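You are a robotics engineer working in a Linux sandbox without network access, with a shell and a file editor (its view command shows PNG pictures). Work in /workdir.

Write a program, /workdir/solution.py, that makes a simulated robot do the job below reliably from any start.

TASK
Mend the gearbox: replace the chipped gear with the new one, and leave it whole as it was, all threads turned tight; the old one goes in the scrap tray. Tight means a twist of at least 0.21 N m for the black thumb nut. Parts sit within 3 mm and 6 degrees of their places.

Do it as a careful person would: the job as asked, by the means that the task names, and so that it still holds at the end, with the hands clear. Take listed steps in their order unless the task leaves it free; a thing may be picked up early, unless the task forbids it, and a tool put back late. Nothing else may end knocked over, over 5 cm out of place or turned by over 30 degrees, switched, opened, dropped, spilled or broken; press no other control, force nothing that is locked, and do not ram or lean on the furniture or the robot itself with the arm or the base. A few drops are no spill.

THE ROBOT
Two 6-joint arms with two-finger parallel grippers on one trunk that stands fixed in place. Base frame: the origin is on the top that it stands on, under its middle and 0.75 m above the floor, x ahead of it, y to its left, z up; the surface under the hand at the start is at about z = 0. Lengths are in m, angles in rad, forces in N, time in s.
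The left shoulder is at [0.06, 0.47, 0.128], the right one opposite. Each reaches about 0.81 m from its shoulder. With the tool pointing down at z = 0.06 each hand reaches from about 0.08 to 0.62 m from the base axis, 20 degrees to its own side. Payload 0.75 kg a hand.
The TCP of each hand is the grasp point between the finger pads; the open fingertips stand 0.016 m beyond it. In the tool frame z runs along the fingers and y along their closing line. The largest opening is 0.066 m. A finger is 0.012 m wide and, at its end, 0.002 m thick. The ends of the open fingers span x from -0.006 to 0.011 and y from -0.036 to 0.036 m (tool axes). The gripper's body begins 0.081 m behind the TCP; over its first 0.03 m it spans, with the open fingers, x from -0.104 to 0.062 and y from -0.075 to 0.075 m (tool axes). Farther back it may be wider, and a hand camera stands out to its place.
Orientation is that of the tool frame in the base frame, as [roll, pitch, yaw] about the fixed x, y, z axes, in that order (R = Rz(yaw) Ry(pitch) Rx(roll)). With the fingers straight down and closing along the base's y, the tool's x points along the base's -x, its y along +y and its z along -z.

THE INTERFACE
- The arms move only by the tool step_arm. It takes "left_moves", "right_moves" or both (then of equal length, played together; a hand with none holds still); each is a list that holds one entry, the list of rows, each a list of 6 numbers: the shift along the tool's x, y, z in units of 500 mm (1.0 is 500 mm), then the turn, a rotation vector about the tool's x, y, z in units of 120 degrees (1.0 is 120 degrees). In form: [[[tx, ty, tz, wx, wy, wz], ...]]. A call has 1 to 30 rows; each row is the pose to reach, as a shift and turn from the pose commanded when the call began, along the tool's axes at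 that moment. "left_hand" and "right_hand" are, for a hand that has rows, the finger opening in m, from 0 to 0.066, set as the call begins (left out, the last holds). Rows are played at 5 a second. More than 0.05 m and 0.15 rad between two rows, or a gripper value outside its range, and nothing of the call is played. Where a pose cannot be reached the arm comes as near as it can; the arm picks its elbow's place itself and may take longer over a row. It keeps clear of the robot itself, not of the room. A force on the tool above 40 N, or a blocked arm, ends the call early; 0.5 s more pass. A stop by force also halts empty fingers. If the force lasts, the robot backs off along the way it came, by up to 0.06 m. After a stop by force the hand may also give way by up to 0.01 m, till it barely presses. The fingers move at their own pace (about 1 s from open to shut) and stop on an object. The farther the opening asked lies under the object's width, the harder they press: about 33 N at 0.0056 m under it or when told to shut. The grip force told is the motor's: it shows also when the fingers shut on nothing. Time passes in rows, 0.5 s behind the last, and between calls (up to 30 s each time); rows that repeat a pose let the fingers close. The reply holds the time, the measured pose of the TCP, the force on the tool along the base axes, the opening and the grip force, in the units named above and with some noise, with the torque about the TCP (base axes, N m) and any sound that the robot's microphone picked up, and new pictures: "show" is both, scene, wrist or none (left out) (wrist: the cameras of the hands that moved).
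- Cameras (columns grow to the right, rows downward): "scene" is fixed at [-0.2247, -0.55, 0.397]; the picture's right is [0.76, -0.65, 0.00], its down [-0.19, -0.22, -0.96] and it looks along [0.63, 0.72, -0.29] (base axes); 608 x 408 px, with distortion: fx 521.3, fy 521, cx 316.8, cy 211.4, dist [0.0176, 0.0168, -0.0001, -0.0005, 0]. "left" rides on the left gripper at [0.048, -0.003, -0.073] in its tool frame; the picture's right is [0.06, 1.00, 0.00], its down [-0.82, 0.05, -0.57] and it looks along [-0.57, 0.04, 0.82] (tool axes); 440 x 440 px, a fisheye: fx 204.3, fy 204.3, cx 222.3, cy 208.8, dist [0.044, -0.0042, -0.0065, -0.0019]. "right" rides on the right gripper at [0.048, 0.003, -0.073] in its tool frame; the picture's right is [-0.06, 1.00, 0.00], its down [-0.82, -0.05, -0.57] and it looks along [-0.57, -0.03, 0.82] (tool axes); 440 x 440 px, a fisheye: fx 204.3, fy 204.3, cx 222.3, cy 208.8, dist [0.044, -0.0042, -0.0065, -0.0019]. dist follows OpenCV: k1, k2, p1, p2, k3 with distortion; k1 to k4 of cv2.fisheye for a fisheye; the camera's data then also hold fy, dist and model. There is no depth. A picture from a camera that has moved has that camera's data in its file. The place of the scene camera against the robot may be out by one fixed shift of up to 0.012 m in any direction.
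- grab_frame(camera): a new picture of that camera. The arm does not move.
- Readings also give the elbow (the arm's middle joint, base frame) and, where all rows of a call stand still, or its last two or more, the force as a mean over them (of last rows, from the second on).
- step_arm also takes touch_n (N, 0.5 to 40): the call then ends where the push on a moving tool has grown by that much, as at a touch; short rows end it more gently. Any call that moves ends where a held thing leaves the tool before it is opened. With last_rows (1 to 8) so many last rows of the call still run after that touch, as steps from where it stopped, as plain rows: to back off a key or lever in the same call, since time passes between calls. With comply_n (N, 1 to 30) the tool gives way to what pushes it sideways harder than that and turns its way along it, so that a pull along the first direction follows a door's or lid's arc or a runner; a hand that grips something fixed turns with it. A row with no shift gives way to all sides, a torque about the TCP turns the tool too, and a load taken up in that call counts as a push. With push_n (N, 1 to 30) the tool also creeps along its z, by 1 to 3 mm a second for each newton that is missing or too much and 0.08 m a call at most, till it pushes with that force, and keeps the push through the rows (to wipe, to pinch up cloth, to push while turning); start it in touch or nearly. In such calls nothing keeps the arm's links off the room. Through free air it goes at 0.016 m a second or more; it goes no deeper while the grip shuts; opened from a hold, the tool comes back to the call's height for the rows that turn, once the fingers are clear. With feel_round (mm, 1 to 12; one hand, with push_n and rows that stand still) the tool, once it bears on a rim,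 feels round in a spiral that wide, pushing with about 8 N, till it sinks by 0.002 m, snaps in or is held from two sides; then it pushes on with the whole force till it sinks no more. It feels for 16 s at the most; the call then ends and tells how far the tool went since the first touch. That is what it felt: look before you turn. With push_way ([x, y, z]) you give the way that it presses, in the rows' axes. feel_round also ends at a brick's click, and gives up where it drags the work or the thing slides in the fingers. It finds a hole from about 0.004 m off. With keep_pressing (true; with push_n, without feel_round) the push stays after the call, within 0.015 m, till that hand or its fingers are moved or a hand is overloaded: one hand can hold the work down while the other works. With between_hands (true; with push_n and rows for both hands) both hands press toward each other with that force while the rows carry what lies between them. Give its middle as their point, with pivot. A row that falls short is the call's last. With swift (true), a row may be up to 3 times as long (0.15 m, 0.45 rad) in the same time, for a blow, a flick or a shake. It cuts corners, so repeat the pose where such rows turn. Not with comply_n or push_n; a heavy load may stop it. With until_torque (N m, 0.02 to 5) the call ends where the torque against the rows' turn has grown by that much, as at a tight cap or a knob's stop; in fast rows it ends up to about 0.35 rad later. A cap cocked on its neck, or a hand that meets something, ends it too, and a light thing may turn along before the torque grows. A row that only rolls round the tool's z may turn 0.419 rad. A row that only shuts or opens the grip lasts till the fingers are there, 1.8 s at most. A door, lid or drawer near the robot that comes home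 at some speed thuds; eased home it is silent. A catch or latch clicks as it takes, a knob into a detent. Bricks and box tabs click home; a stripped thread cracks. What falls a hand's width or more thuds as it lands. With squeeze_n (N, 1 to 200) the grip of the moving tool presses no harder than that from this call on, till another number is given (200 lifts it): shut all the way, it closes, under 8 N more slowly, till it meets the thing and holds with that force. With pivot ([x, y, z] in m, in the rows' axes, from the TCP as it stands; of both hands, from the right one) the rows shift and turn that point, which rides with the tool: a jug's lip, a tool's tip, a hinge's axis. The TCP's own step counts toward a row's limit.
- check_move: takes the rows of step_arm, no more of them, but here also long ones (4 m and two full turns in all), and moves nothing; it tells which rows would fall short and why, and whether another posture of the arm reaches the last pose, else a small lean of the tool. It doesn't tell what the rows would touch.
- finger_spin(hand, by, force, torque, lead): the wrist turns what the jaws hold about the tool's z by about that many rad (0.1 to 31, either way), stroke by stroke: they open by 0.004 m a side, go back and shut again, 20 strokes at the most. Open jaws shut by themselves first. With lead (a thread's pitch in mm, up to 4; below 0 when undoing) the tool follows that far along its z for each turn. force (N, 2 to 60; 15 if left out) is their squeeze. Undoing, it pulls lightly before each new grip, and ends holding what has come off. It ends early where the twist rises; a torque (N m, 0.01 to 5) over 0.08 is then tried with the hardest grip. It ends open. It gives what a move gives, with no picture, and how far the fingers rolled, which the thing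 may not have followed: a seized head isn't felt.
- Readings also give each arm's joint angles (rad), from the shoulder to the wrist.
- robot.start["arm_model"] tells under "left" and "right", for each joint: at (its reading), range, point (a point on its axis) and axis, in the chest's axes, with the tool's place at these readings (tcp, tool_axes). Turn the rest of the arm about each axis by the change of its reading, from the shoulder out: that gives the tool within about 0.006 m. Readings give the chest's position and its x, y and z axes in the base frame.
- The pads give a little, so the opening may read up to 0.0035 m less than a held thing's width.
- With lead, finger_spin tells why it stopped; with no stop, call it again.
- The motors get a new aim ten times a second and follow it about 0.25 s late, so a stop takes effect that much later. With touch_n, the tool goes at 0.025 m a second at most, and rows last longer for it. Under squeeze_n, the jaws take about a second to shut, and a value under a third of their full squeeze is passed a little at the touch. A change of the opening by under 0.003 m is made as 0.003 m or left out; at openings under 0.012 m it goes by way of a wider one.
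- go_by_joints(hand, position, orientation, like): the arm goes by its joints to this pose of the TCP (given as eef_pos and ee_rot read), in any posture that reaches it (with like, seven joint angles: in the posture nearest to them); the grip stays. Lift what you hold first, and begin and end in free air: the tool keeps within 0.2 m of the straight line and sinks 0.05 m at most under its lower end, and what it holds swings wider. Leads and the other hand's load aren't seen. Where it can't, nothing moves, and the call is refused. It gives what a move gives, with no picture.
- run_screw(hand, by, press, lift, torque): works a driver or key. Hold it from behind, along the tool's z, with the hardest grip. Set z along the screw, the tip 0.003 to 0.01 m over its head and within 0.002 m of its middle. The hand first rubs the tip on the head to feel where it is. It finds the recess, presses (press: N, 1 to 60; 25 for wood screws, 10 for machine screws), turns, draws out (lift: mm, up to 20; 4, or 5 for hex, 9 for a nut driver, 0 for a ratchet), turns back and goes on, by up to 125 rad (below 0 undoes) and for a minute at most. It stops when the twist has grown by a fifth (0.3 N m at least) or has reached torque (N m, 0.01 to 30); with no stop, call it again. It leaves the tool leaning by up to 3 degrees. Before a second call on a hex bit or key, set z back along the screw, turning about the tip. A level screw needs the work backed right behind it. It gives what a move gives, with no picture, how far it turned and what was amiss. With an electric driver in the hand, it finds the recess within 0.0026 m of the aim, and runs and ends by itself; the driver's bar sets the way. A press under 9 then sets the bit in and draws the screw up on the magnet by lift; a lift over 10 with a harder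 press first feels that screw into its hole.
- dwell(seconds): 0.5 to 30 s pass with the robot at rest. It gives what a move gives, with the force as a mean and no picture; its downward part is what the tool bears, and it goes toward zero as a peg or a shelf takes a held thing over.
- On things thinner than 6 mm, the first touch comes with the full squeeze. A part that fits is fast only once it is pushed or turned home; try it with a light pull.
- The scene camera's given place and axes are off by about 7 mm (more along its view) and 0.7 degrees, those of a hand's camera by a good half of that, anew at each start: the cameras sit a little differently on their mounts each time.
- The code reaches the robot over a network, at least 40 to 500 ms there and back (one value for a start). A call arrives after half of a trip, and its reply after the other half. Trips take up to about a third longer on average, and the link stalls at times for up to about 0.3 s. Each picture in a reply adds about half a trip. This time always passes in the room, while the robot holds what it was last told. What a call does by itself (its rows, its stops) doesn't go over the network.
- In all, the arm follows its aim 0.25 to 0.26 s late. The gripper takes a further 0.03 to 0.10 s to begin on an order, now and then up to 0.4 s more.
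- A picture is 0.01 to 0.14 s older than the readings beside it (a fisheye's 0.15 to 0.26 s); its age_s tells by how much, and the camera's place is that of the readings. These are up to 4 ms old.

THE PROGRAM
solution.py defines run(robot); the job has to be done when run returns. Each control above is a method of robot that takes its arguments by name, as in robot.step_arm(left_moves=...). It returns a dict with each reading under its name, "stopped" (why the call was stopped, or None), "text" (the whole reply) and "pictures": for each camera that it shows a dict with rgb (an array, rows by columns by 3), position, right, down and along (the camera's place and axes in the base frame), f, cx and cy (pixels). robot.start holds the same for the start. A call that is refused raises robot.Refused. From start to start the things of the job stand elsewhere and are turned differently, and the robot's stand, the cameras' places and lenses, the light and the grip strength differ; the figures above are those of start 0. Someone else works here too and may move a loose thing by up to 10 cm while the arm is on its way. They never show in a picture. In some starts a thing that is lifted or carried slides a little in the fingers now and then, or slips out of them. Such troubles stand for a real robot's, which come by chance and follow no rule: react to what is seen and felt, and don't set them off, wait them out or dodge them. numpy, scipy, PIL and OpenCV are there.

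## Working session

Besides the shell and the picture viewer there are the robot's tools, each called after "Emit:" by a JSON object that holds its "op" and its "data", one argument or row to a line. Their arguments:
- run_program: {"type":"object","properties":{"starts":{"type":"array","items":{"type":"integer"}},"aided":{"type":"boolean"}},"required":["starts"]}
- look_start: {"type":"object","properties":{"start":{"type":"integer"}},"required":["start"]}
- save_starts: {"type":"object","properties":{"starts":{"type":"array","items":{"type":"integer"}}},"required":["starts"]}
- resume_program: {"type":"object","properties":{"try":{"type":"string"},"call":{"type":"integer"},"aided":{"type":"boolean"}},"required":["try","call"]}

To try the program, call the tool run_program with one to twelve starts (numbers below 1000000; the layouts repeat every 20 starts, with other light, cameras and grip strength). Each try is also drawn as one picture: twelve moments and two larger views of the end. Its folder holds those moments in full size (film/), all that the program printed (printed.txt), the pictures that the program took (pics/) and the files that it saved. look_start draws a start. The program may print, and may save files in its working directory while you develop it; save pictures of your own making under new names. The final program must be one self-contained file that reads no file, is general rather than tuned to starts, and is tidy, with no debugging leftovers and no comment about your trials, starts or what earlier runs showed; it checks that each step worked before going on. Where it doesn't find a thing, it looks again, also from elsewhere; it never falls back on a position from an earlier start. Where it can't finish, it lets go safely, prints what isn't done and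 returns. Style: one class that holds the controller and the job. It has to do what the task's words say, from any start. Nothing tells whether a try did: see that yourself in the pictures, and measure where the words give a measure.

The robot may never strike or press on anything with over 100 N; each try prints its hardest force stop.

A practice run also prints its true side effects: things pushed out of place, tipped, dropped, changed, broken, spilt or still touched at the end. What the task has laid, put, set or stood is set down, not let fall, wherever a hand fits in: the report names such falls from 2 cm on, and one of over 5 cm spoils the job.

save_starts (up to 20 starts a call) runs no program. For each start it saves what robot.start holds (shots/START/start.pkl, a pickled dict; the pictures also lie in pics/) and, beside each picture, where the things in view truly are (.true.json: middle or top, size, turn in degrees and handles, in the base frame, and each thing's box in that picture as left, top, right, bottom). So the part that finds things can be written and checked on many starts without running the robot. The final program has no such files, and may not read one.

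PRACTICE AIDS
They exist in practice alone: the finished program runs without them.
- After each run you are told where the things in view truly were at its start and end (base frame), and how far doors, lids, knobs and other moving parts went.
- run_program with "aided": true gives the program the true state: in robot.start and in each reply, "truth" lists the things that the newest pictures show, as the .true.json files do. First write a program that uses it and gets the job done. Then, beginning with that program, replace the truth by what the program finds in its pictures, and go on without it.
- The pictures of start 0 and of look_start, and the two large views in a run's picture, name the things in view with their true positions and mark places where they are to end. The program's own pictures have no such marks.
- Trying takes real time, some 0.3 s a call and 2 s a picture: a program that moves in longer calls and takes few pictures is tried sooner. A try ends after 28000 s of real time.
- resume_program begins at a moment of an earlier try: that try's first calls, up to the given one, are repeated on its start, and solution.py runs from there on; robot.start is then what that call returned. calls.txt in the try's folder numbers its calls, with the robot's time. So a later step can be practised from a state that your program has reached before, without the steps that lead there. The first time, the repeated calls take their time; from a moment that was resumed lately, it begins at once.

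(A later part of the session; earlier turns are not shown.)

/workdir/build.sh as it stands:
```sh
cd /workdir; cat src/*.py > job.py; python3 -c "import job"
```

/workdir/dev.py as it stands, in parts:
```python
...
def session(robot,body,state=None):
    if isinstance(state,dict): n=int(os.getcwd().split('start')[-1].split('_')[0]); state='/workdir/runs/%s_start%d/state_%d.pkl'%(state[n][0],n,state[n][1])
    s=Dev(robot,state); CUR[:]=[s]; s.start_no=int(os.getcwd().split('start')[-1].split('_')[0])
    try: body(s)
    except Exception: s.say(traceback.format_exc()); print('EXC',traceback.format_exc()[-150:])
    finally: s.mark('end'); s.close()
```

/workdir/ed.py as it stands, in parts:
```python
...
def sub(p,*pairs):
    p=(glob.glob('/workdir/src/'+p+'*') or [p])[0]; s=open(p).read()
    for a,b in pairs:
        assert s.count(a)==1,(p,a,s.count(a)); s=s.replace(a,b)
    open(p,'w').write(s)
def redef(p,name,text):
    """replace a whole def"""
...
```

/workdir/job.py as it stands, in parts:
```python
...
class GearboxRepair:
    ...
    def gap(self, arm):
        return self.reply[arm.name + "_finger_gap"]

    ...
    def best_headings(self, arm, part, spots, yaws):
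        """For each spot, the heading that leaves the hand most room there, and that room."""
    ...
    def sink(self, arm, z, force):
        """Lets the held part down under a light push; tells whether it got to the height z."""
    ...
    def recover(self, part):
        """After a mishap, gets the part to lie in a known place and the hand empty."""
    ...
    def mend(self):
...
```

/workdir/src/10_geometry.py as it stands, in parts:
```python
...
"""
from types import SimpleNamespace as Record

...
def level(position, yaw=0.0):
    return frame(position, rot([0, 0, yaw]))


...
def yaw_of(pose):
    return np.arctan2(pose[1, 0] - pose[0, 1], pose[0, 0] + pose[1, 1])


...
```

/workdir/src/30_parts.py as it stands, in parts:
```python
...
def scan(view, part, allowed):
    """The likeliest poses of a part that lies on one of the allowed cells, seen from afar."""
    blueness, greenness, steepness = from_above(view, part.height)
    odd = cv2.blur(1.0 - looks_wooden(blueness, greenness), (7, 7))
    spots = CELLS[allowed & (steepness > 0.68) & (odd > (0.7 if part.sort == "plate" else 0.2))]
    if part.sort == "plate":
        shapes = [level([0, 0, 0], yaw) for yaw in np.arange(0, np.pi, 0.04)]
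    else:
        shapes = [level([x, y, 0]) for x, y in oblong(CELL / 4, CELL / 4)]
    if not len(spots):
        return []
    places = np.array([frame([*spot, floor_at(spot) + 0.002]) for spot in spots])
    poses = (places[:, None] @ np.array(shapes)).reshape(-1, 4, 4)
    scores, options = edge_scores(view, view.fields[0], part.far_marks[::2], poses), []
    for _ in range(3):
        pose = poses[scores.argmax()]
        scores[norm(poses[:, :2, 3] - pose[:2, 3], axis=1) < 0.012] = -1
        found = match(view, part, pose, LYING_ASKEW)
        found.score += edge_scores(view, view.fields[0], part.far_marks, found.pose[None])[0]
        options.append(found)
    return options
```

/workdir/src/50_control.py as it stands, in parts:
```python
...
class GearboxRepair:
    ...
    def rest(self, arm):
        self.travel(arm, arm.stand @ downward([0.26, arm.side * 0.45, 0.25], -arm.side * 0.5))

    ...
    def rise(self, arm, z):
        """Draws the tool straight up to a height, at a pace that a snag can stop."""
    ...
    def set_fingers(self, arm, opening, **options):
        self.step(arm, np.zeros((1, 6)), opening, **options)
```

```bash
cd /workdir && sed -n 1000,1460p job.py
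```

```text
        low = [[y, x, radius] for x, y, radius in footprint(part)] + [[0, finger, 0.01], [0, -finger, 0.01]]
        body = np.c_[oblong(0.033, 0.025) + [0.024, 0], np.full(4, 0.05)]
        charts = ((self.low_things(part), np.array(low)), (self.tall, body))
        bearings = np.array([self.bearing(arm, np.r_[spot, 0]) for spot in spots])
        rooms, merits = [], []
        for yaw in yaws:
            gaps = np.hstack([at_cells(chart, spots[:, None] + discs[:, :2] @ rot([0, 0, -yaw])[:2, :2])
                              - discs[:, 2] for chart, discs in charts])
            swing = np.abs(wrap(yaw - bearings))
            rooms.append(gaps.min(1) - (swing > SWING - 0.15))
            merits.append(-(np.minimum(gaps - 0.025, 0) ** 2).sum(1) - (swing > SWING - 0.15)
                          - 2e-5 * abs(wrap(yaw + arm.side * np.pi / 2)))
        best = np.argmax(merits, axis=0)
        return np.array(yaws)[best], np.array(rooms)[best, np.arange(len(spots))]

    def free_spot(self, part, *arms):
        """A roomy spot near the gearbox for all the given arms, and the first one's heading."""
        spots = CELLS[::2, ::2][self.bare[::2, ::2] > 0.5]
        x, y, _ = apply(inv(self.base), np.c_[spots, np.zeros(len(spots))]).T
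        spans = np.array([norm(spots - self.shoulder(arm)[:2], axis=1) for arm in arms])
        usable = (x > 0.03) & (np.abs(y) < 0.54) & (spots[:, 0] < 0.22)
        usable &= (spans.min(0) > 0.2) & (spans.max(0) < 0.55)
        spots, span = spots[usable], spans.max(0)[usable]
        yaws, rooms = zip(*(self.best_headings(arm, part, spots, np.arange(-6, 6) * np.pi / 6) for arm in arms))
        room = np.min(rooms, axis=0)
        if len(arms) == 1 and self.stack[-1].fitted:
            for kept_free in (self.relay, self.new_gear.pose[:2, 3]):
                room = np.minimum(room, norm(spots - kept_free, axis=1) - 0.045
                                  - footprint(part)[-1, 1:].sum())
        best = np.argmax(np.minimum(room, 0.022) - 0.02 * norm(spots, axis=1)
                         - 0.1 * np.maximum(span - 0.48, 0))
        if room[best] < -0.002:
            raise RuntimeError(f"there is no room to put the {part.name} down")
        return np.r_[spots[best], 0], yaws[0][best]

    def arm_for(self, *poses):
        """The arm that reaches all of these part poses best, or None if neither does."""
        strains = {}
        for name, arm in self.arms.items():
            tools = [frame([*pose[:2, 3], 0.15 if pose[2, 3] > 0.03 else 0.06]) for pose in poses]
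            strain = max(self.reach(arm, tool) for tool in tools)
            if strain < 0 or len(poses) == 1:
                strains[name] = strain - 0.012 * (arm is self.active and strain < 0)
        return self.arms[min(strains, key=strains.get)] if strains else None

    # ------------------------------------------------------------ finding things

    def spot(self, part, views):
        """Looks closely at what resembles the part in the pictures; tells whether it was there."""
        allowed = (self.tall > 0) | (np.abs(CELLS) < BASE).all(2)
        allowed &= ~disc([0, SHAFT_Y], 0.022) & ~disc([0, -SHAFT_Y], 0.03)
        for other in self.parts:
            if other is not part and other.pose is not None and other.pose[2, 3] < PLATE_Z:
                allowed &= ~cells_under(other, 0)
        last, options = part.pose, [option for view in views for option in scan(view, part, allowed)]
        for option in sorted(options, key=lambda each: -each.score)[:3]:
            if option.score > 0.5 and at_cells(allowed, option.pose[:2, 3]):
                part.pose = option.pose
                if self.home_in(self.arm_for(part.pose), part) is not None:
                    return True
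                allowed &= ~disc(option.pose[:, 3], 0.01)
        part.pose = last
        return False

    def views_around(self, position):
        """Pictures of a place from one side after another, then of the whole table."""
        arm = self.arm_for(frame([*position[:2], 0]))
        for swing in (0, 1.4, -1.4):
            goal = downward([*position[:2], TRAVEL_Z], self.bearing(arm, position) + swing)
            while at_cells(self.tall, goal[:2, 3]) < 0.08 and abs(goal[0, 3]) > 0.07:
                goal[0, 3] *= 0.95
            yield [self.look_from(arm, goal)]
        for yaw in (np.pi / 2, 0.3):
            for other in sorted(self.arms.values(), key=lambda each: each is not self.active):
                yield self.survey(other, yaw)

    def on_its_pin(self, part, view):
        """Whether the part sits on its shaft or stud, at its seat or caught higher up."""
        heights = np.arange(0, part.pin_top - part.seat[2, 3], 0.0025)
        best = max((match_on_pin(view, part, above(part.seat, z)) for z in heights),
                   key=lambda option: option.score - 50 * norm((option.pose - part.seat)[:2, 3]))
        if best.score > part.least_score:
            part.pose = best.pose
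        return best.score > part.least_score

    def search(self, part):
        """Finds a part that is not where it was thought to be."""
        last = np.zeros(3) if part.pose is None else part.pose[:3, 3]
        near_pin = over_pin(part, 0.015)
        for views in self.views_around(last):
            if near_pin and self.on_its_pin(part, views[0]) or self.spot(part, views):
                return
        raise RuntimeError(f"the {part.name} is nowhere to be seen")

    def spot_tray(self, views):
        """Takes the tray's pose from the pictures; tells whether one of them shows it whole."""
        best = min((patch for view in views for patch in red_patches(view)),
                   key=lambda patch: patch.miss, default=Record(miss=1))
        if best.miss < 0.06:
            self.tray = best.pose
        return best.miss < 0.018

    def search_tray(self):
        last = np.array([0, -0.25, 0]) if self.tray is None else self.tray[:3, 3]
        if not any(self.spot_tray(views) for views in self.views_around(last)):
            raise RuntimeError("the scrap tray is nowhere to be seen")

    def measure_grip(self, arm):
        """Sees how the held part really lies in the fingers; returns the picture."""
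        view, tool, part = self.look(arm), self.tool(arm), arm.held
        found = likelier(part, *(match(view, part, tool @ arm.grip, spread, tool[:3, :3])
                                 for spread in (HELD, HELD_ASKEW)))
        if found.score < part.least_score:
            raise RuntimeError(f"the {part.name} does not show in the fingers")
        part.pose, arm.grip = found.pose, inv(tool) @ found.pose
        return view

    # ------------------------------------------------------------ handling parts

    def foot(self, arm):
        """Height of the held part's underside."""
        return (self.tool(arm) @ arm.grip)[2, 3]

    def grasp_pose(self, arm, part):
        position, own = part.pose[:3, 3], yaw_of(part.pose)
        if over_pin(part):
            yaws = [-arm.side * np.pi / 2]
        elif part.sort == "plate":
            yaws = [own - np.pi / 2, own + np.pi / 2]
        else:
            yaws = np.arange(-36, 36) * np.pi / 36
        yaw = self.best_headings(arm, part, position[None, :2], yaws)[0][0]
        if part.teeth:
            period = (2 - part.teeth % 2) * np.pi / part.teeth  # a finger spans two teeth
            yaw += wrap(own + np.pi / part.teeth + np.pi / 2 - yaw, period)
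        return part.pose @ downward([0, 0, 0], yaw - own) @ frame(-GRIP_POINT)

    def home_in(self, arm, part):
        """Hovers over a part until it is seen right under the fingers; gives the grasp, or None."""
        for _ in range(4):
            hover = self.grasp_pose(arm, part)
            self.travel(arm, hover @ frame([0, 0, -0.04]), opening=OPEN)
            if over_pin(part):
                found = match_on_pin(self.look(arm), part, part.pose)
            else:
                found = match_lying(self.look(arm), part, part.pose, floor_at(part.pose[:2, 3]))
            if found.score > part.least_score:
                part.pose = found.pose
            elif not part.fitted:
                break
            goal = self.grasp_pose(arm, part)
            if norm((goal - hover)[:3, 3]) < 0.008 and abs(wrap(heading(goal) - heading(hover))) < 0.35:
                return goal
        return None

    def lower_onto(self, arm, part, offset=0.0):
        """Lowers the open fingers round a part."""
        goal, opening = self.home_in(arm, part), 2 * part.radius + 0.016
        if goal is None:
            raise RuntimeError(f"the {part.name} is not where it was")
        goal = goal @ frame([offset, 0, 0])
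        self.move(arm, goal @ frame([0, 0, -0.02]), 0.006, opening=opening)
        self.trim(arm, goal @ frame([0, 0, -0.02]), GRIP_POINT, 0.002)
        for _ in range(3):
            if self.move(arm, goal @ frame([0, 0, -0.007]), 0.004):
                self.move(arm, above(goal, 0.0005), 0.003)
            self.trim(arm, goal, GRIP_POINT, 0.0012)
            miss = (self.tool(arm) - goal)[:3] @ np.r_[GRIP_POINT, 1]
            if norm(miss[:2]) < 0.002 and -0.0035 < miss[2] < 0.003:
                return
        if norm(miss) > 0.005:
            raise RuntimeError(f"the fingers do not get down round the {part.name}")

    def lift(self, arm, part):
        """Lifts the part that the fingers have shut on."""
        if not self.grips(arm, part):
            raise RuntimeError(f"the fingers missed the {part.name}")
        if part.fitted and part.teeth:
            part.seat = level(part.seat[:3, 3], yaw_of(part.pose))
        arm.held, arm.grip, part.fitted = part, inv(self.tool(arm)) @ part.pose, False
        arm.grip[1, 3] = 0
        self.rise(arm, 0.16 if part.pose[2, 3] > 0.03 else 0.06)
        self.measure_grip(arm)

    def pick(self, arm, part):
        if part.sort == "nut" and norm((part.pose - part.seat)[:3, 3]) < THREAD_LENGTH + 0.002:
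            self.unscrew(arm, part)
        else:
            self.lower_onto(arm, part)
            self.set_fingers(arm, 0, squeeze_n=200)
        self.lift(arm, part)

    def sink(self, arm, z, force):
        """Lets the held part down under a light push; tells whether it got to the height z."""
        for _ in range(6):
            before = self.foot(arm)
            self.press(arm, force, np.zeros(int(np.clip((before - z) / 0.002 + 4, 5, 30))))
            if self.foot(arm) < z + 0.002 or self.foot(arm) > before - 0.0007:
                break
        return self.foot(arm) < z + 0.002

    def let_go(self, arm, part):
        """Eases off, opens the fingers and backs away; returns a picture of the part."""
        if arm.held:
            arm.held, part.pose = None, self.tool(arm) @ arm.grip
            self.step(arm, [[0, 0, -0.003, 0, 0, 0]])
        self.step(arm, [[0, 0, -0.002, 0, 0, 0]] * 4, 2 * part.radius + 0.013)
        self.rise(arm, self.tool(arm)[2, 3] + 0.04)
        self.set_fingers(arm, OPEN)
        return self.look(arm)

    def put_down(self, arm, position, yaw):
        part, goal = arm.held, downward(position, yaw) @ frame(-arm.grip[:3, 3])
        self.travel(arm, above(goal, 0.045))
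        self.measure_grip(arm)
        lowest = min(low[:, 2].min() for low, _, _ in moved(part.solids, goal @ arm.grip))
        self.move(arm, above(goal, position[2] - lowest + 0.01), 0.005)
        self.sink(arm, position[2] - 0.001, 4)
        if self.foot(arm) > position[2] + 0.008:
            self.bare[disc(position, 0.04)] = 0
            raise RuntimeError(f"something lies where the {part.name} was to go")
        view = self.let_go(arm, part)
        found = match_lying(view, part, part.pose, position[2])
        if found.score < part.least_score:
            raise RuntimeError(f"the {part.name} does not lie where it was put")
        part.pose = found.pose
        return view

    def seat_pose(self, arm):
        """The tool pose that puts the held part in its seat, turned as it was."""
        part = arm.held
        yaw = -arm.side * np.pi / 2
        if part.sort == "nut":
            yaw = self.bearing(arm, part.seat[:3, 3]) + SWING - 0.1
        turn = yaw_of(inv(part.seat) @ downward([0, 0, 0], yaw) @ arm.grip)
        if part.teeth or part.sort == "plate":
            turn -= wrap(turn, 2 * np.pi / (part.teeth or 2))
        return part.seat @ level([0, 0, 0], turn) @ inv(arm.grip)

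    def mesh(self, gear, view):
        """Turns a gear's seat so that its teeth fit between those of its mate, if that is on."""
        for mate in self.parts:
            if gear.teeth and mate.teeth and mate.fitted and mate.seat[2, 3] == gear.seat[2, 3]:
                found = match_on_pin(view, mate, mate.pose)
                if found.score > mate.least_score:
                    mate.pose = found.pose
                way = np.sign(mate.seat[1, 3]) * np.pi / 2
                phase = way - (np.pi + mate.teeth * (way + yaw_of(mate.pose))) / gear.teeth
                gear.seat = level(gear.seat[:3, 3], phase)

    def slip_on(self, arm):
        """Slips the held part over its shaft or stud and down to where it comes to rest."""
        part = arm.held
        seat, clear = part.seat[2, 3], part.pin_top - part.seat[2, 3]
        rest = seat + THREAD_LENGTH * (part.sort == "nut")
        self.travel(arm, above(self.seat_pose(arm), clear + 0.016))
        for attempt in range(4):
            self.mesh(part, self.measure_grip(arm))
            goal = self.seat_pose(arm)
            if arm.grip[2, 2] > -np.cos(0.14) or norm(arm.grip[:3, 3] - GRIP_POINT) > 0.007:
                raise RuntimeError(f"the {part.name} has slid in the fingers")
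            self.move(arm, above(goal, clear + 0.008), 0.003)
            self.trim(arm, goal, arm.grip[:3, 3], 0.0005, 0.004 if part.sort == "plate" else 0.015, 8)
            entered = self.sink(arm, max(rest, part.pin_top - 0.01), 3)
            if not entered and attempt:
                self.press(arm, 4, np.zeros(5), feel_round=3)
                entered = self.foot(arm) < part.pin_top - 0.003
            if entered and not self.sink(arm, rest, 6) and part.teeth:
                self.press(arm, 8, 3.5 / part.teeth * np.sin(np.linspace(0, 4 * np.pi, 29)))
                self.sink(arm, rest, 10)
            if self.foot(arm) < rest + 0.002:
                return
            self.rise(arm, goal[2, 3] + clear + 0.024)
        raise RuntimeError(f"the {part.name} does not go on")

    # ------------------------------------------------------------ the thumb nuts

    @staticmethod
    def wrist(arm):
        """The wrist's roll, growing in the way that tightens."""
        return arm.q[5] * np.sign(arm.axes[5] @ arm.tool[:3, 2])

    def roll(self, arm, angle, opening=None, pace=0.38, **options):
        """Sets the fingers, then rolls the wrist alone; returns how far it went."""
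        count, start = int(abs(angle) / pace) + 1, self.wrist(arm)
        rows = [[0, 0, 0, 0, 0, angle * k / count] for k in range(opening is None, count + 1)]
        self.step(arm, rows, opening, **options)
        return self.wrist(arm) - start

    def regrip(self, arm, nut, way):
        """Opens the fingers, winds the wrist back and centres it on the nut again."""
        self.roll(arm, -way * SWING - self.wrist(arm), 2 * nut.radius + 0.011)
        height = (nut.pose[2, 3] + NUT_Z) / 2 + TIP + 0.003
        goal = downward([*nut.seat[:2, 3], height], heading(self.tool(arm)))
        if norm(self.tool(arm)[:2, 2]) > 0.03:
            self.move(arm, goal)
        for _ in range(4):
            high = self.tool(arm)[2, 3] - goal[2, 3]
            if abs(high) > 0.0025:
                self.step(arm, [[0, 0, high, 0, 0, 0]])
        self.trim(arm, goal, np.zeros(3), 0.0012)

    def stroke(self, arm, nut, way, **options):
        """Turns the nut as far as the wrist goes; way 1 tightens."""
        self.regrip(arm, nut, way)
        turned = self.roll(arm, 2 * way * SWING, 0, **options)
        if not self.reply["stopped"] and not self.grips(arm, nut):
            raise RuntimeError(f"the fingers missed the {nut.name}")
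        nut.pose = above(nut.pose, -turned * THREAD_PITCH / (2 * np.pi))
        nut.pose[2, 3] = np.clip(nut.pose[2, 3], NUT_Z, NUT_Z + THREAD_LENGTH)

    def unscrew(self, arm, nut):
        """Turns the nut off its thread; ends with the fingers shut on it."""
        self.lower_onto(arm, nut, GRIP_POINT[0])
        self.step(arm, [[0, 0, -0.003, 0, 0, 0]])
        nut.pose, nut.fitted = nut.seat, False
        for count in range(1, 24):
            self.stroke(arm, nut, -1, squeeze_n=200)
            if count * SWING / np.pi > THREAD_LENGTH / THREAD_PITCH + 1:
                pose = self.tool(arm)
                self.move(arm, above(pose, 0.006), 0.002)
                if self.tool(arm)[2, 3] > pose[2, 3] + 0.0025:
                    nut.pose = self.tool(arm) @ inv(pose) @ nut.pose
                    return
        raise RuntimeError(f"the {nut.name} does not come off")

    def tighten(self, arm, nut):
        """Turns the nut on in small steps with the hardest grip; tells whether it is tight."""
        self.regrip(arm, nut, 1)
        self.set_fingers(arm, 0, squeeze_n=200)
        twists = [0.0]
        while len(twists) < 20 and max(twists) < TWIST_AIM and max(twists[:-5], default=0) < 0.2:
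            self.step(arm, [[0, 0, 0, 0, 0, 0.07]] * 3)
            twists.append(self.reply[arm.name + "_ft_torque"][2])
        return max(twists) > TWIST_LEAST

    def screw_down(self, arm, nut):
        """Starts the held nut on its thread, runs it down, and tightens it twice over."""
        self.press(arm, 3, np.linspace(0, SWING - self.wrist(arm), 28)[1:])
        arm.held, nut.pose = None, above(nut.seat, THREAD_LENGTH - THREAD_PITCH / 2)
        for _ in range(20):
            self.stroke(arm, nut, 1, squeeze_n=20, until_torque=0.12)
            if self.reply["stopped"] and self.tighten(arm, nut) and self.tighten(arm, nut):
                if nut.pose[2, 3] > NUT_Z + 0.002:
                    raise RuntimeError(f"the {nut.name} jams on its thread")
                return
        raise RuntimeError(f"the {nut.name} does not get tight")

    # ------------------------------------------------------------ the job

    def get_ready(self):
        views = []
        for name in ("right", "left"):
            self.calibrate(self.arms[name])
            views += self.survey(self.arms[name])
        self.chart_tall_things()
        if not self.spot_tray(views):
            self.search_tray()
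        if not self.spot(self.new_gear, views):
            self.search(self.new_gear)
        self.relay = self.free_spot(self.stack[-1], *self.arms.values())[0][:2]

    def fetch(self, part, destination):
        """Picks a part up with an arm that reaches its destination, handing it over if need be."""
        arm = self.arm_for(part.pose, destination)
        if arm is None:
            giver, arm = self.arm_for(part.pose), self.arm_for(destination)
            if giver is not arm:
                self.pick(giver, part)
                self.put_down(giver, *self.free_spot(part, giver, arm))
        self.pick(arm, part)
        return arm

    def take_off(self, part):
        if part.pose[2, 3] > 0.008:
            arm = self.arm_for(part.pose)
            self.pick(arm, part)
            self.put_down(arm, *self.free_spot(part, arm))

    def in_tray(self, part):
        return (np.abs(apply(inv(self.tray), part.pose[:3, 3])) < [0.03, 0.045, 0.004]).all()

    def scrap(self, part):
        if not self.in_tray(part):
            arm = self.fetch(part, self.tray)
            self.search_tray()
            bearing = self.bearing(arm, self.tray[:3, 3])
            yaw = bearing + wrap(yaw_of(self.tray) - bearing, np.pi)
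            if not self.spot_tray([self.put_down(arm, self.tray[:3, 3], yaw)]):
                self.search_tray()
        if not self.in_tray(part):
            raise RuntimeError(f"the {part.name} missed the tray")

    def put_on(self, part):
        if part.sort == "nut" or norm((part.pose - part.seat)[:3, 3]) > 0.0015:
            arm = self.fetch(part, part.seat)
            self.slip_on(arm)
            if part.sort == "nut":
                self.screw_down(arm, part)
            found = match_on_pin(self.let_go(arm, part), part, part.seat)
            if found.score < part.least_score:
                raise RuntimeError(f"the {part.name} does not show in its seat")
            part.pose = found.pose
        part.fitted = True

    def recover(self, part):
        """After a mishap, gets the part to lie in a known place and the hand empty."""
        arm = self.active
        if arm.held:
            self.rise(arm, 0.16)
            self.put_down(arm, *self.free_spot(part, arm))
        else:
            self.set_fingers(arm, max(self.gap(arm), 2 * part.radius + 0.014), squeeze_n=200)
            self.rise(arm, 0.16)
            self.search(part)

    def steps(self):
        *others, chipped = self.stack
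        return ([(self.take_off, part) for part in others] + [(self.scrap, chipped)]
                + [(self.put_on, part) for part in [self.new_gear] + others[::-1]])

    def carry_out(self, step, part):
        for tries_left in range(RETRIES, -1, -1):
            try:
                if tries_left < RETRIES:
                    self.recover(part)
                return step(part)
            except RuntimeError as mishap:
                if not tries_left:
                    raise
                print(f"Trying again: {mishap}.")

    def give_up(self):
        """Sets down what is held, if that can be done, and takes the hands away."""
        arm = self.active
        try:
            if arm.held:
                self.recover(arm.held)
        except RuntimeError as mishap:
            print(f"Also, {mishap}.")
        if not arm.held:
            self.set_fingers(arm, OPEN)
            self.rest(arm)

    def mend(self):
        steps = self.steps()
        try:
            self.get_ready()
            while steps:
                self.carry_out(*steps[0])
                del steps[0]
            self.rest(self.active)
            print("The gearbox is mended.")
        except (RuntimeError, self.robot.Refused) as mishap:
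            print(f"Stopped: {mishap}. Not done:",
                  ", ".join(f"{step.__name__.replace('_', ' ')} the {part.name}" for step, part in steps))
            self.give_up()


def run(robot):
    GearboxRepair(robot).mend()
```

```bash
cd /workdir && cat dev.py; cat ev.sh lg.sh; cat ed.py
```

```text
"""debug harness: logs calls, checkpoints state"""
import pickle,glob,os,time,traceback,job
from job import *
np.set_printoptions(precision=1,suppress=True,linewidth=200)
class Spy:
    def __init__(s,r): s.r=r; s.start=r.start; s.Refused=r.Refused; s.log=[]; s.f=open('log.txt','w',buffering=1)
    def __getattr__(s,n):
        def f(**k):
            o=getattr(s.r,n)(**k); s.log.append((n,k,{a:b for a,b in o.items() if a!='pictures'}))
            if 'truth' in o: s.truth=o['truth']
            if o.get('stopped') or n in('finger_spin','check_move') or 'sound' in o['text'] or 'feel_round' in k:
                print('   !!',len(s.log),n,o.get('stopped'),'|'.join(l for l in o['text'].split('\n') if not l.startswith(('left_','right_','chest','left joints','right joints','clock','stop'))),file=s.f)
            return o
        return f
class Dev(GearboxRepair):
    def __init__(s,robot,state=None):
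        s.views_=[]; spy=Spy(robot); s.n0=0
        if state:
            s.robot=spy; s.reply=robot.start; s.__dict__.update(pickle.load(open(state,'rb'))); s.read_joints()
            for p,f in zip(s.parts,make_parts()+[make_gear('new gear',25,-1,1),make_gear('fixed gear',19,1,1)]): vars(p).update({k:v for k,v in vars(f).items() if k not in('pose','fitted')})
        else:
            super().__init__(spy)
            if 'truth' in robot.start: s.g=np.array([t for t in robot.start['truth'] if t['name']=='end plate'][0]['centre'])*[1,1,0]; spy.truth=robot.start['truth']
    def say(s,*a): print(s.n0+len(s.robot.log),round(s.reply['clock']),*a,file=s.robot.f)
    def mark(s,name):
        d={k:v for k,v in s.__dict__.items() if k not in('robot','reply','views_')}; d['n0']=s.n0+len(s.robot.log)
        pickle.dump(d,open(f"state_{d['n0']}.pkl",'wb')); s.say('=== MARK',name)
    def snap(s,arm):
        v=super().snap(arm)
        s.views_.append(dict(rgb=v.rgb.astype(np.uint8),n=s.n0+len(s.robot.log),arm=arm.name,camera=v.camera,mount=arm.mount,gap=s.gap(arm),focal=v.focal,centre=v.centre,dist=v.dist,held=arm.held and arm.held.name,grip=arm.grip,parts=[(p.name,p.pose,p.fitted) for p in s.parts],truth=s.robot.__dict__.get('truth'),stand=arm.stand,q=arm.q,g=s.__dict__.get('g')))
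        v.id=len(s.views_)-1; v.arm=arm.name
        return v
    def track_gearbox(s,view,c,r):
        fit=super().track_gearbox(view,c,r); tip=apply(inv(s.arms[view.arm].mount),[0,0,TIP])
        s.say('  sight',view.id,view.arm,round(fit.share,2),fit.count,(apply(fit.camera,tip)-apply(c,tip))*1e3)
        return fit
    def look(s,arm,*a):
        v=super().look(arm,*a); s.views_[v.id]['camera']=v.camera; return v
    def where(s,arm,tag='',goal=None):
        t=s.tool(arm); r=s.reply; h=arm.name
        s.say(tag,'tip',apply(t,[0,0,TIP])*1e3,'lean',np.degrees(t[:2,2]),'yaw',round(np.degrees(heading(t)),1),'gap',round(s.gap(arm)*1e3,1),r[h+'_grasp_force'],'F',r[h+'_wrist_force'],r[h+'_ft_torque'])
    def true(s,name):
        for t in s.robot.truth:
            if t['name']==name and 'centre' in t: s.say('     TRUE',name,(np.array(t['centre'])-s.g)*1e3,t['yaw'],t['tilt'])
    def close(s):
        pickle.dump(s.views_,open('views.pkl','wb')); pickle.dump(s.robot.log,open('log.pkl','wb'))

    def tr(s,part,pose):
        nm='black thumb nut' if 'nut' in part.name else part.name.replace('left ','').replace('right ','')
        c=apply(pose,[0,0,.0125 if 'hub' in nm else part.height/2])
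        T=[t for t in s.robot.__dict__.get('truth') or [] if t['name']==nm and 'centre' in t]
        if not T or 'g' not in s.__dict__: return ''
        t=min(T,key=lambda t:norm(np.array(t['centre'])-s.g-c))
        return f"err {(c-np.array(t['centre'])+s.g)*1e3} tilt {t['tilt']} yaw {t['yaw']}"
    def carry_out(s,step,part):
        s.mark(f'{step.__name__} {part.name}'); return super().carry_out(step,part)
    def go(s,first=0,last=99):
        for k,(step,part) in enumerate(s.steps()):
            if first<=k<=last: s.k=k; s.carry_out(step,part)
def _wrap(name):
    def f(s,*a,**k):
        try: r=getattr(GearboxRepair,name)(s,*a,**k)
        except RuntimeError as e:
            if not hasattr(e,'told'): e.told=1; s.where(s.active,f'XXX {name}: {e}')
            raise
        if name in LOUD: s.where(s.active,name+(f'={r:.2f}' if isinstance(r,(float,bool,np.bool_)) else ''))
        return r
    f.__name__=name; setattr(Dev,name,f)
LOUD={'lower_onto','sink','stroke','tighten'}
for _n in LOUD|{'take_off','put_on','scrap','recover'}: _wrap(_n)
_match=job.match; CUR=[]
def _m(view,part,guess,*sp,**k):
    f=_match(view,part,guess,*sp,**k)
    if CUR and (norm((view.camera-guess)[:3,3])<.2 or f.score>.3):
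        s=CUR[0]; a=s.arms[view.arm]; g=inv(s.tool(a))@f.pose
        s.say('  match',view.id,part.name[:12],'%.2f'%f.score,'at',f.pose[:3,3]*1e3,'d',(f.pose-guess)[:3,3]*1e3,'tilt',np.degrees(f.pose[:2,2]),'yaw %.1f'%np.degrees(yaw_of(f.pose)),*(('grip',g[:3,3]*1e3) if a.held is part else ()),s.tr(part,f.pose))
    return f
job.match=_m
def session(robot,body,state=None):
    if isinstance(state,dict): n=int(os.getcwd().split('start')[-1].split('_')[0]); state='/workdir/runs/%s_start%d/state_%d.pkl'%(state[n][0],n,state[n][1])
    s=Dev(robot,state); CUR[:]=[s]; s.start_no=int(os.getcwd().split('start')[-1].split('_')[0])
    try: body(s)
    except Exception: s.say(traceback.format_exc()); print('EXC',traceback.format_exc()[-150:])
    finally: s.mark('end'); s.close()
for d in $(ls -d /workdir/runs/$1*); do echo "== $(basename $d) $(tail -1 $d/log.txt | cut -c1-12) sinkfail $(grep -c 'sink=0' $d/log.txt) tight $(grep tighten= $d/log.txt | sed 's/.*tighten=\([01]\).*, \(.*\)]/\1:\2/' | tr '\n' ' ')"; sed 's/  */ /g; s/\[ /[/g' $d/log.txt | grep -E "XXX|!!|Error|File" | grep -v "torque grew" | sed 's/; the commanded.*//; s/(the readings.*//' | cut -c1-${2:-130}; done
sed 's/  */ /g; s/\[ /[/g; s/ \]/]/g' $(ls -d /workdir/runs/$1* | head -1)/log.txt | cut -c1-${2:-170}
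import glob
def sub(p,*pairs):
    p=(glob.glob('/workdir/src/'+p+'*') or [p])[0]; s=open(p).read()
    for a,b in pairs:
        assert s.count(a)==1,(p,a,s.count(a)); s=s.replace(a,b)
    open(p,'w').write(s)
def redef(p,name,text):
    """replace a whole def"""
    import re
    p=(glob.glob('/workdir/src/'+p+'*') or [p])[0]; L=open(p).read().split('\n')
    i=[k for k,l in enumerate(L) if re.match(r'\s*def '+name+r'\(',l)]; assert len(i)==1,(name,i); i=i[0]
    ind=len(L[i])-len(L[i].lstrip()); j=i+1
    while j<len(L) and (not L[j].strip() or len(L[j])-len(L[j].lstrip())>ind): j+=1
    while not L[j-1].strip(): j-=1
    L[i:j]=text.strip('\n').split('\n') if text else []
    if not text: del L[i]
    open(p,'w').write('\n'.join(L))
```

```bash
cd /workdir
python3 - <<'E'
from ed import *
sub('70',("""            yaws = [own - np.pi / 2, own + np.pi / 2]
""","""            yaws = [own - arm.side * np.pi / 2]  # so it goes back the same way round
            if self.best_headings(arm, part, position[None, :2], yaws)[1] < -0.002:
                yaws.append(yaws[0] + np.pi)
"""))
sub('30',("""        shapes = [level([0, 0, 0], yaw) for yaw in np.arange(0, np.pi, 0.04)]""",
"""        shapes = [level([0, 0, 0], yaw_of(part.pose) + turn) for turn in np.arange(-1.56, 1.57, 0.04)]"""))
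redef('80','give_up','''
    def give_up(self):
        """Sets down what is held, on a free spot or else where it is, and takes the hand away."""
        arm = self.active
        with suppress(RuntimeError, self.robot.Refused):
            if arm.held:
                self.recover(arm.held)
        with suppress(RuntimeError, self.robot.Refused):
            if arm.held:
                self.sink(arm, 0, 4)
        with suppress(RuntimeError, self.robot.Refused):
            arm.held = None
            self.set_fingers(arm, self.gap(arm) + 0.014, squeeze_n=200)
            self.rise(arm, 0.16)
            self.rest(arm)
''')
sub('10',("from types import","from contextlib import suppress\nfrom types import"))
E
./build.sh; cat > solution.py <<'E'
import sys; sys.path.insert(0,'/workdir')
from dev import *
job.RETRIES=3
def run(robot): session(robot,lambda s:s.mend())
E
df -h /workdir | tail -1; du -sh runs
```

```text
/dev/vda        252G  5.4G   76G   7% /
4.0G	runs
```

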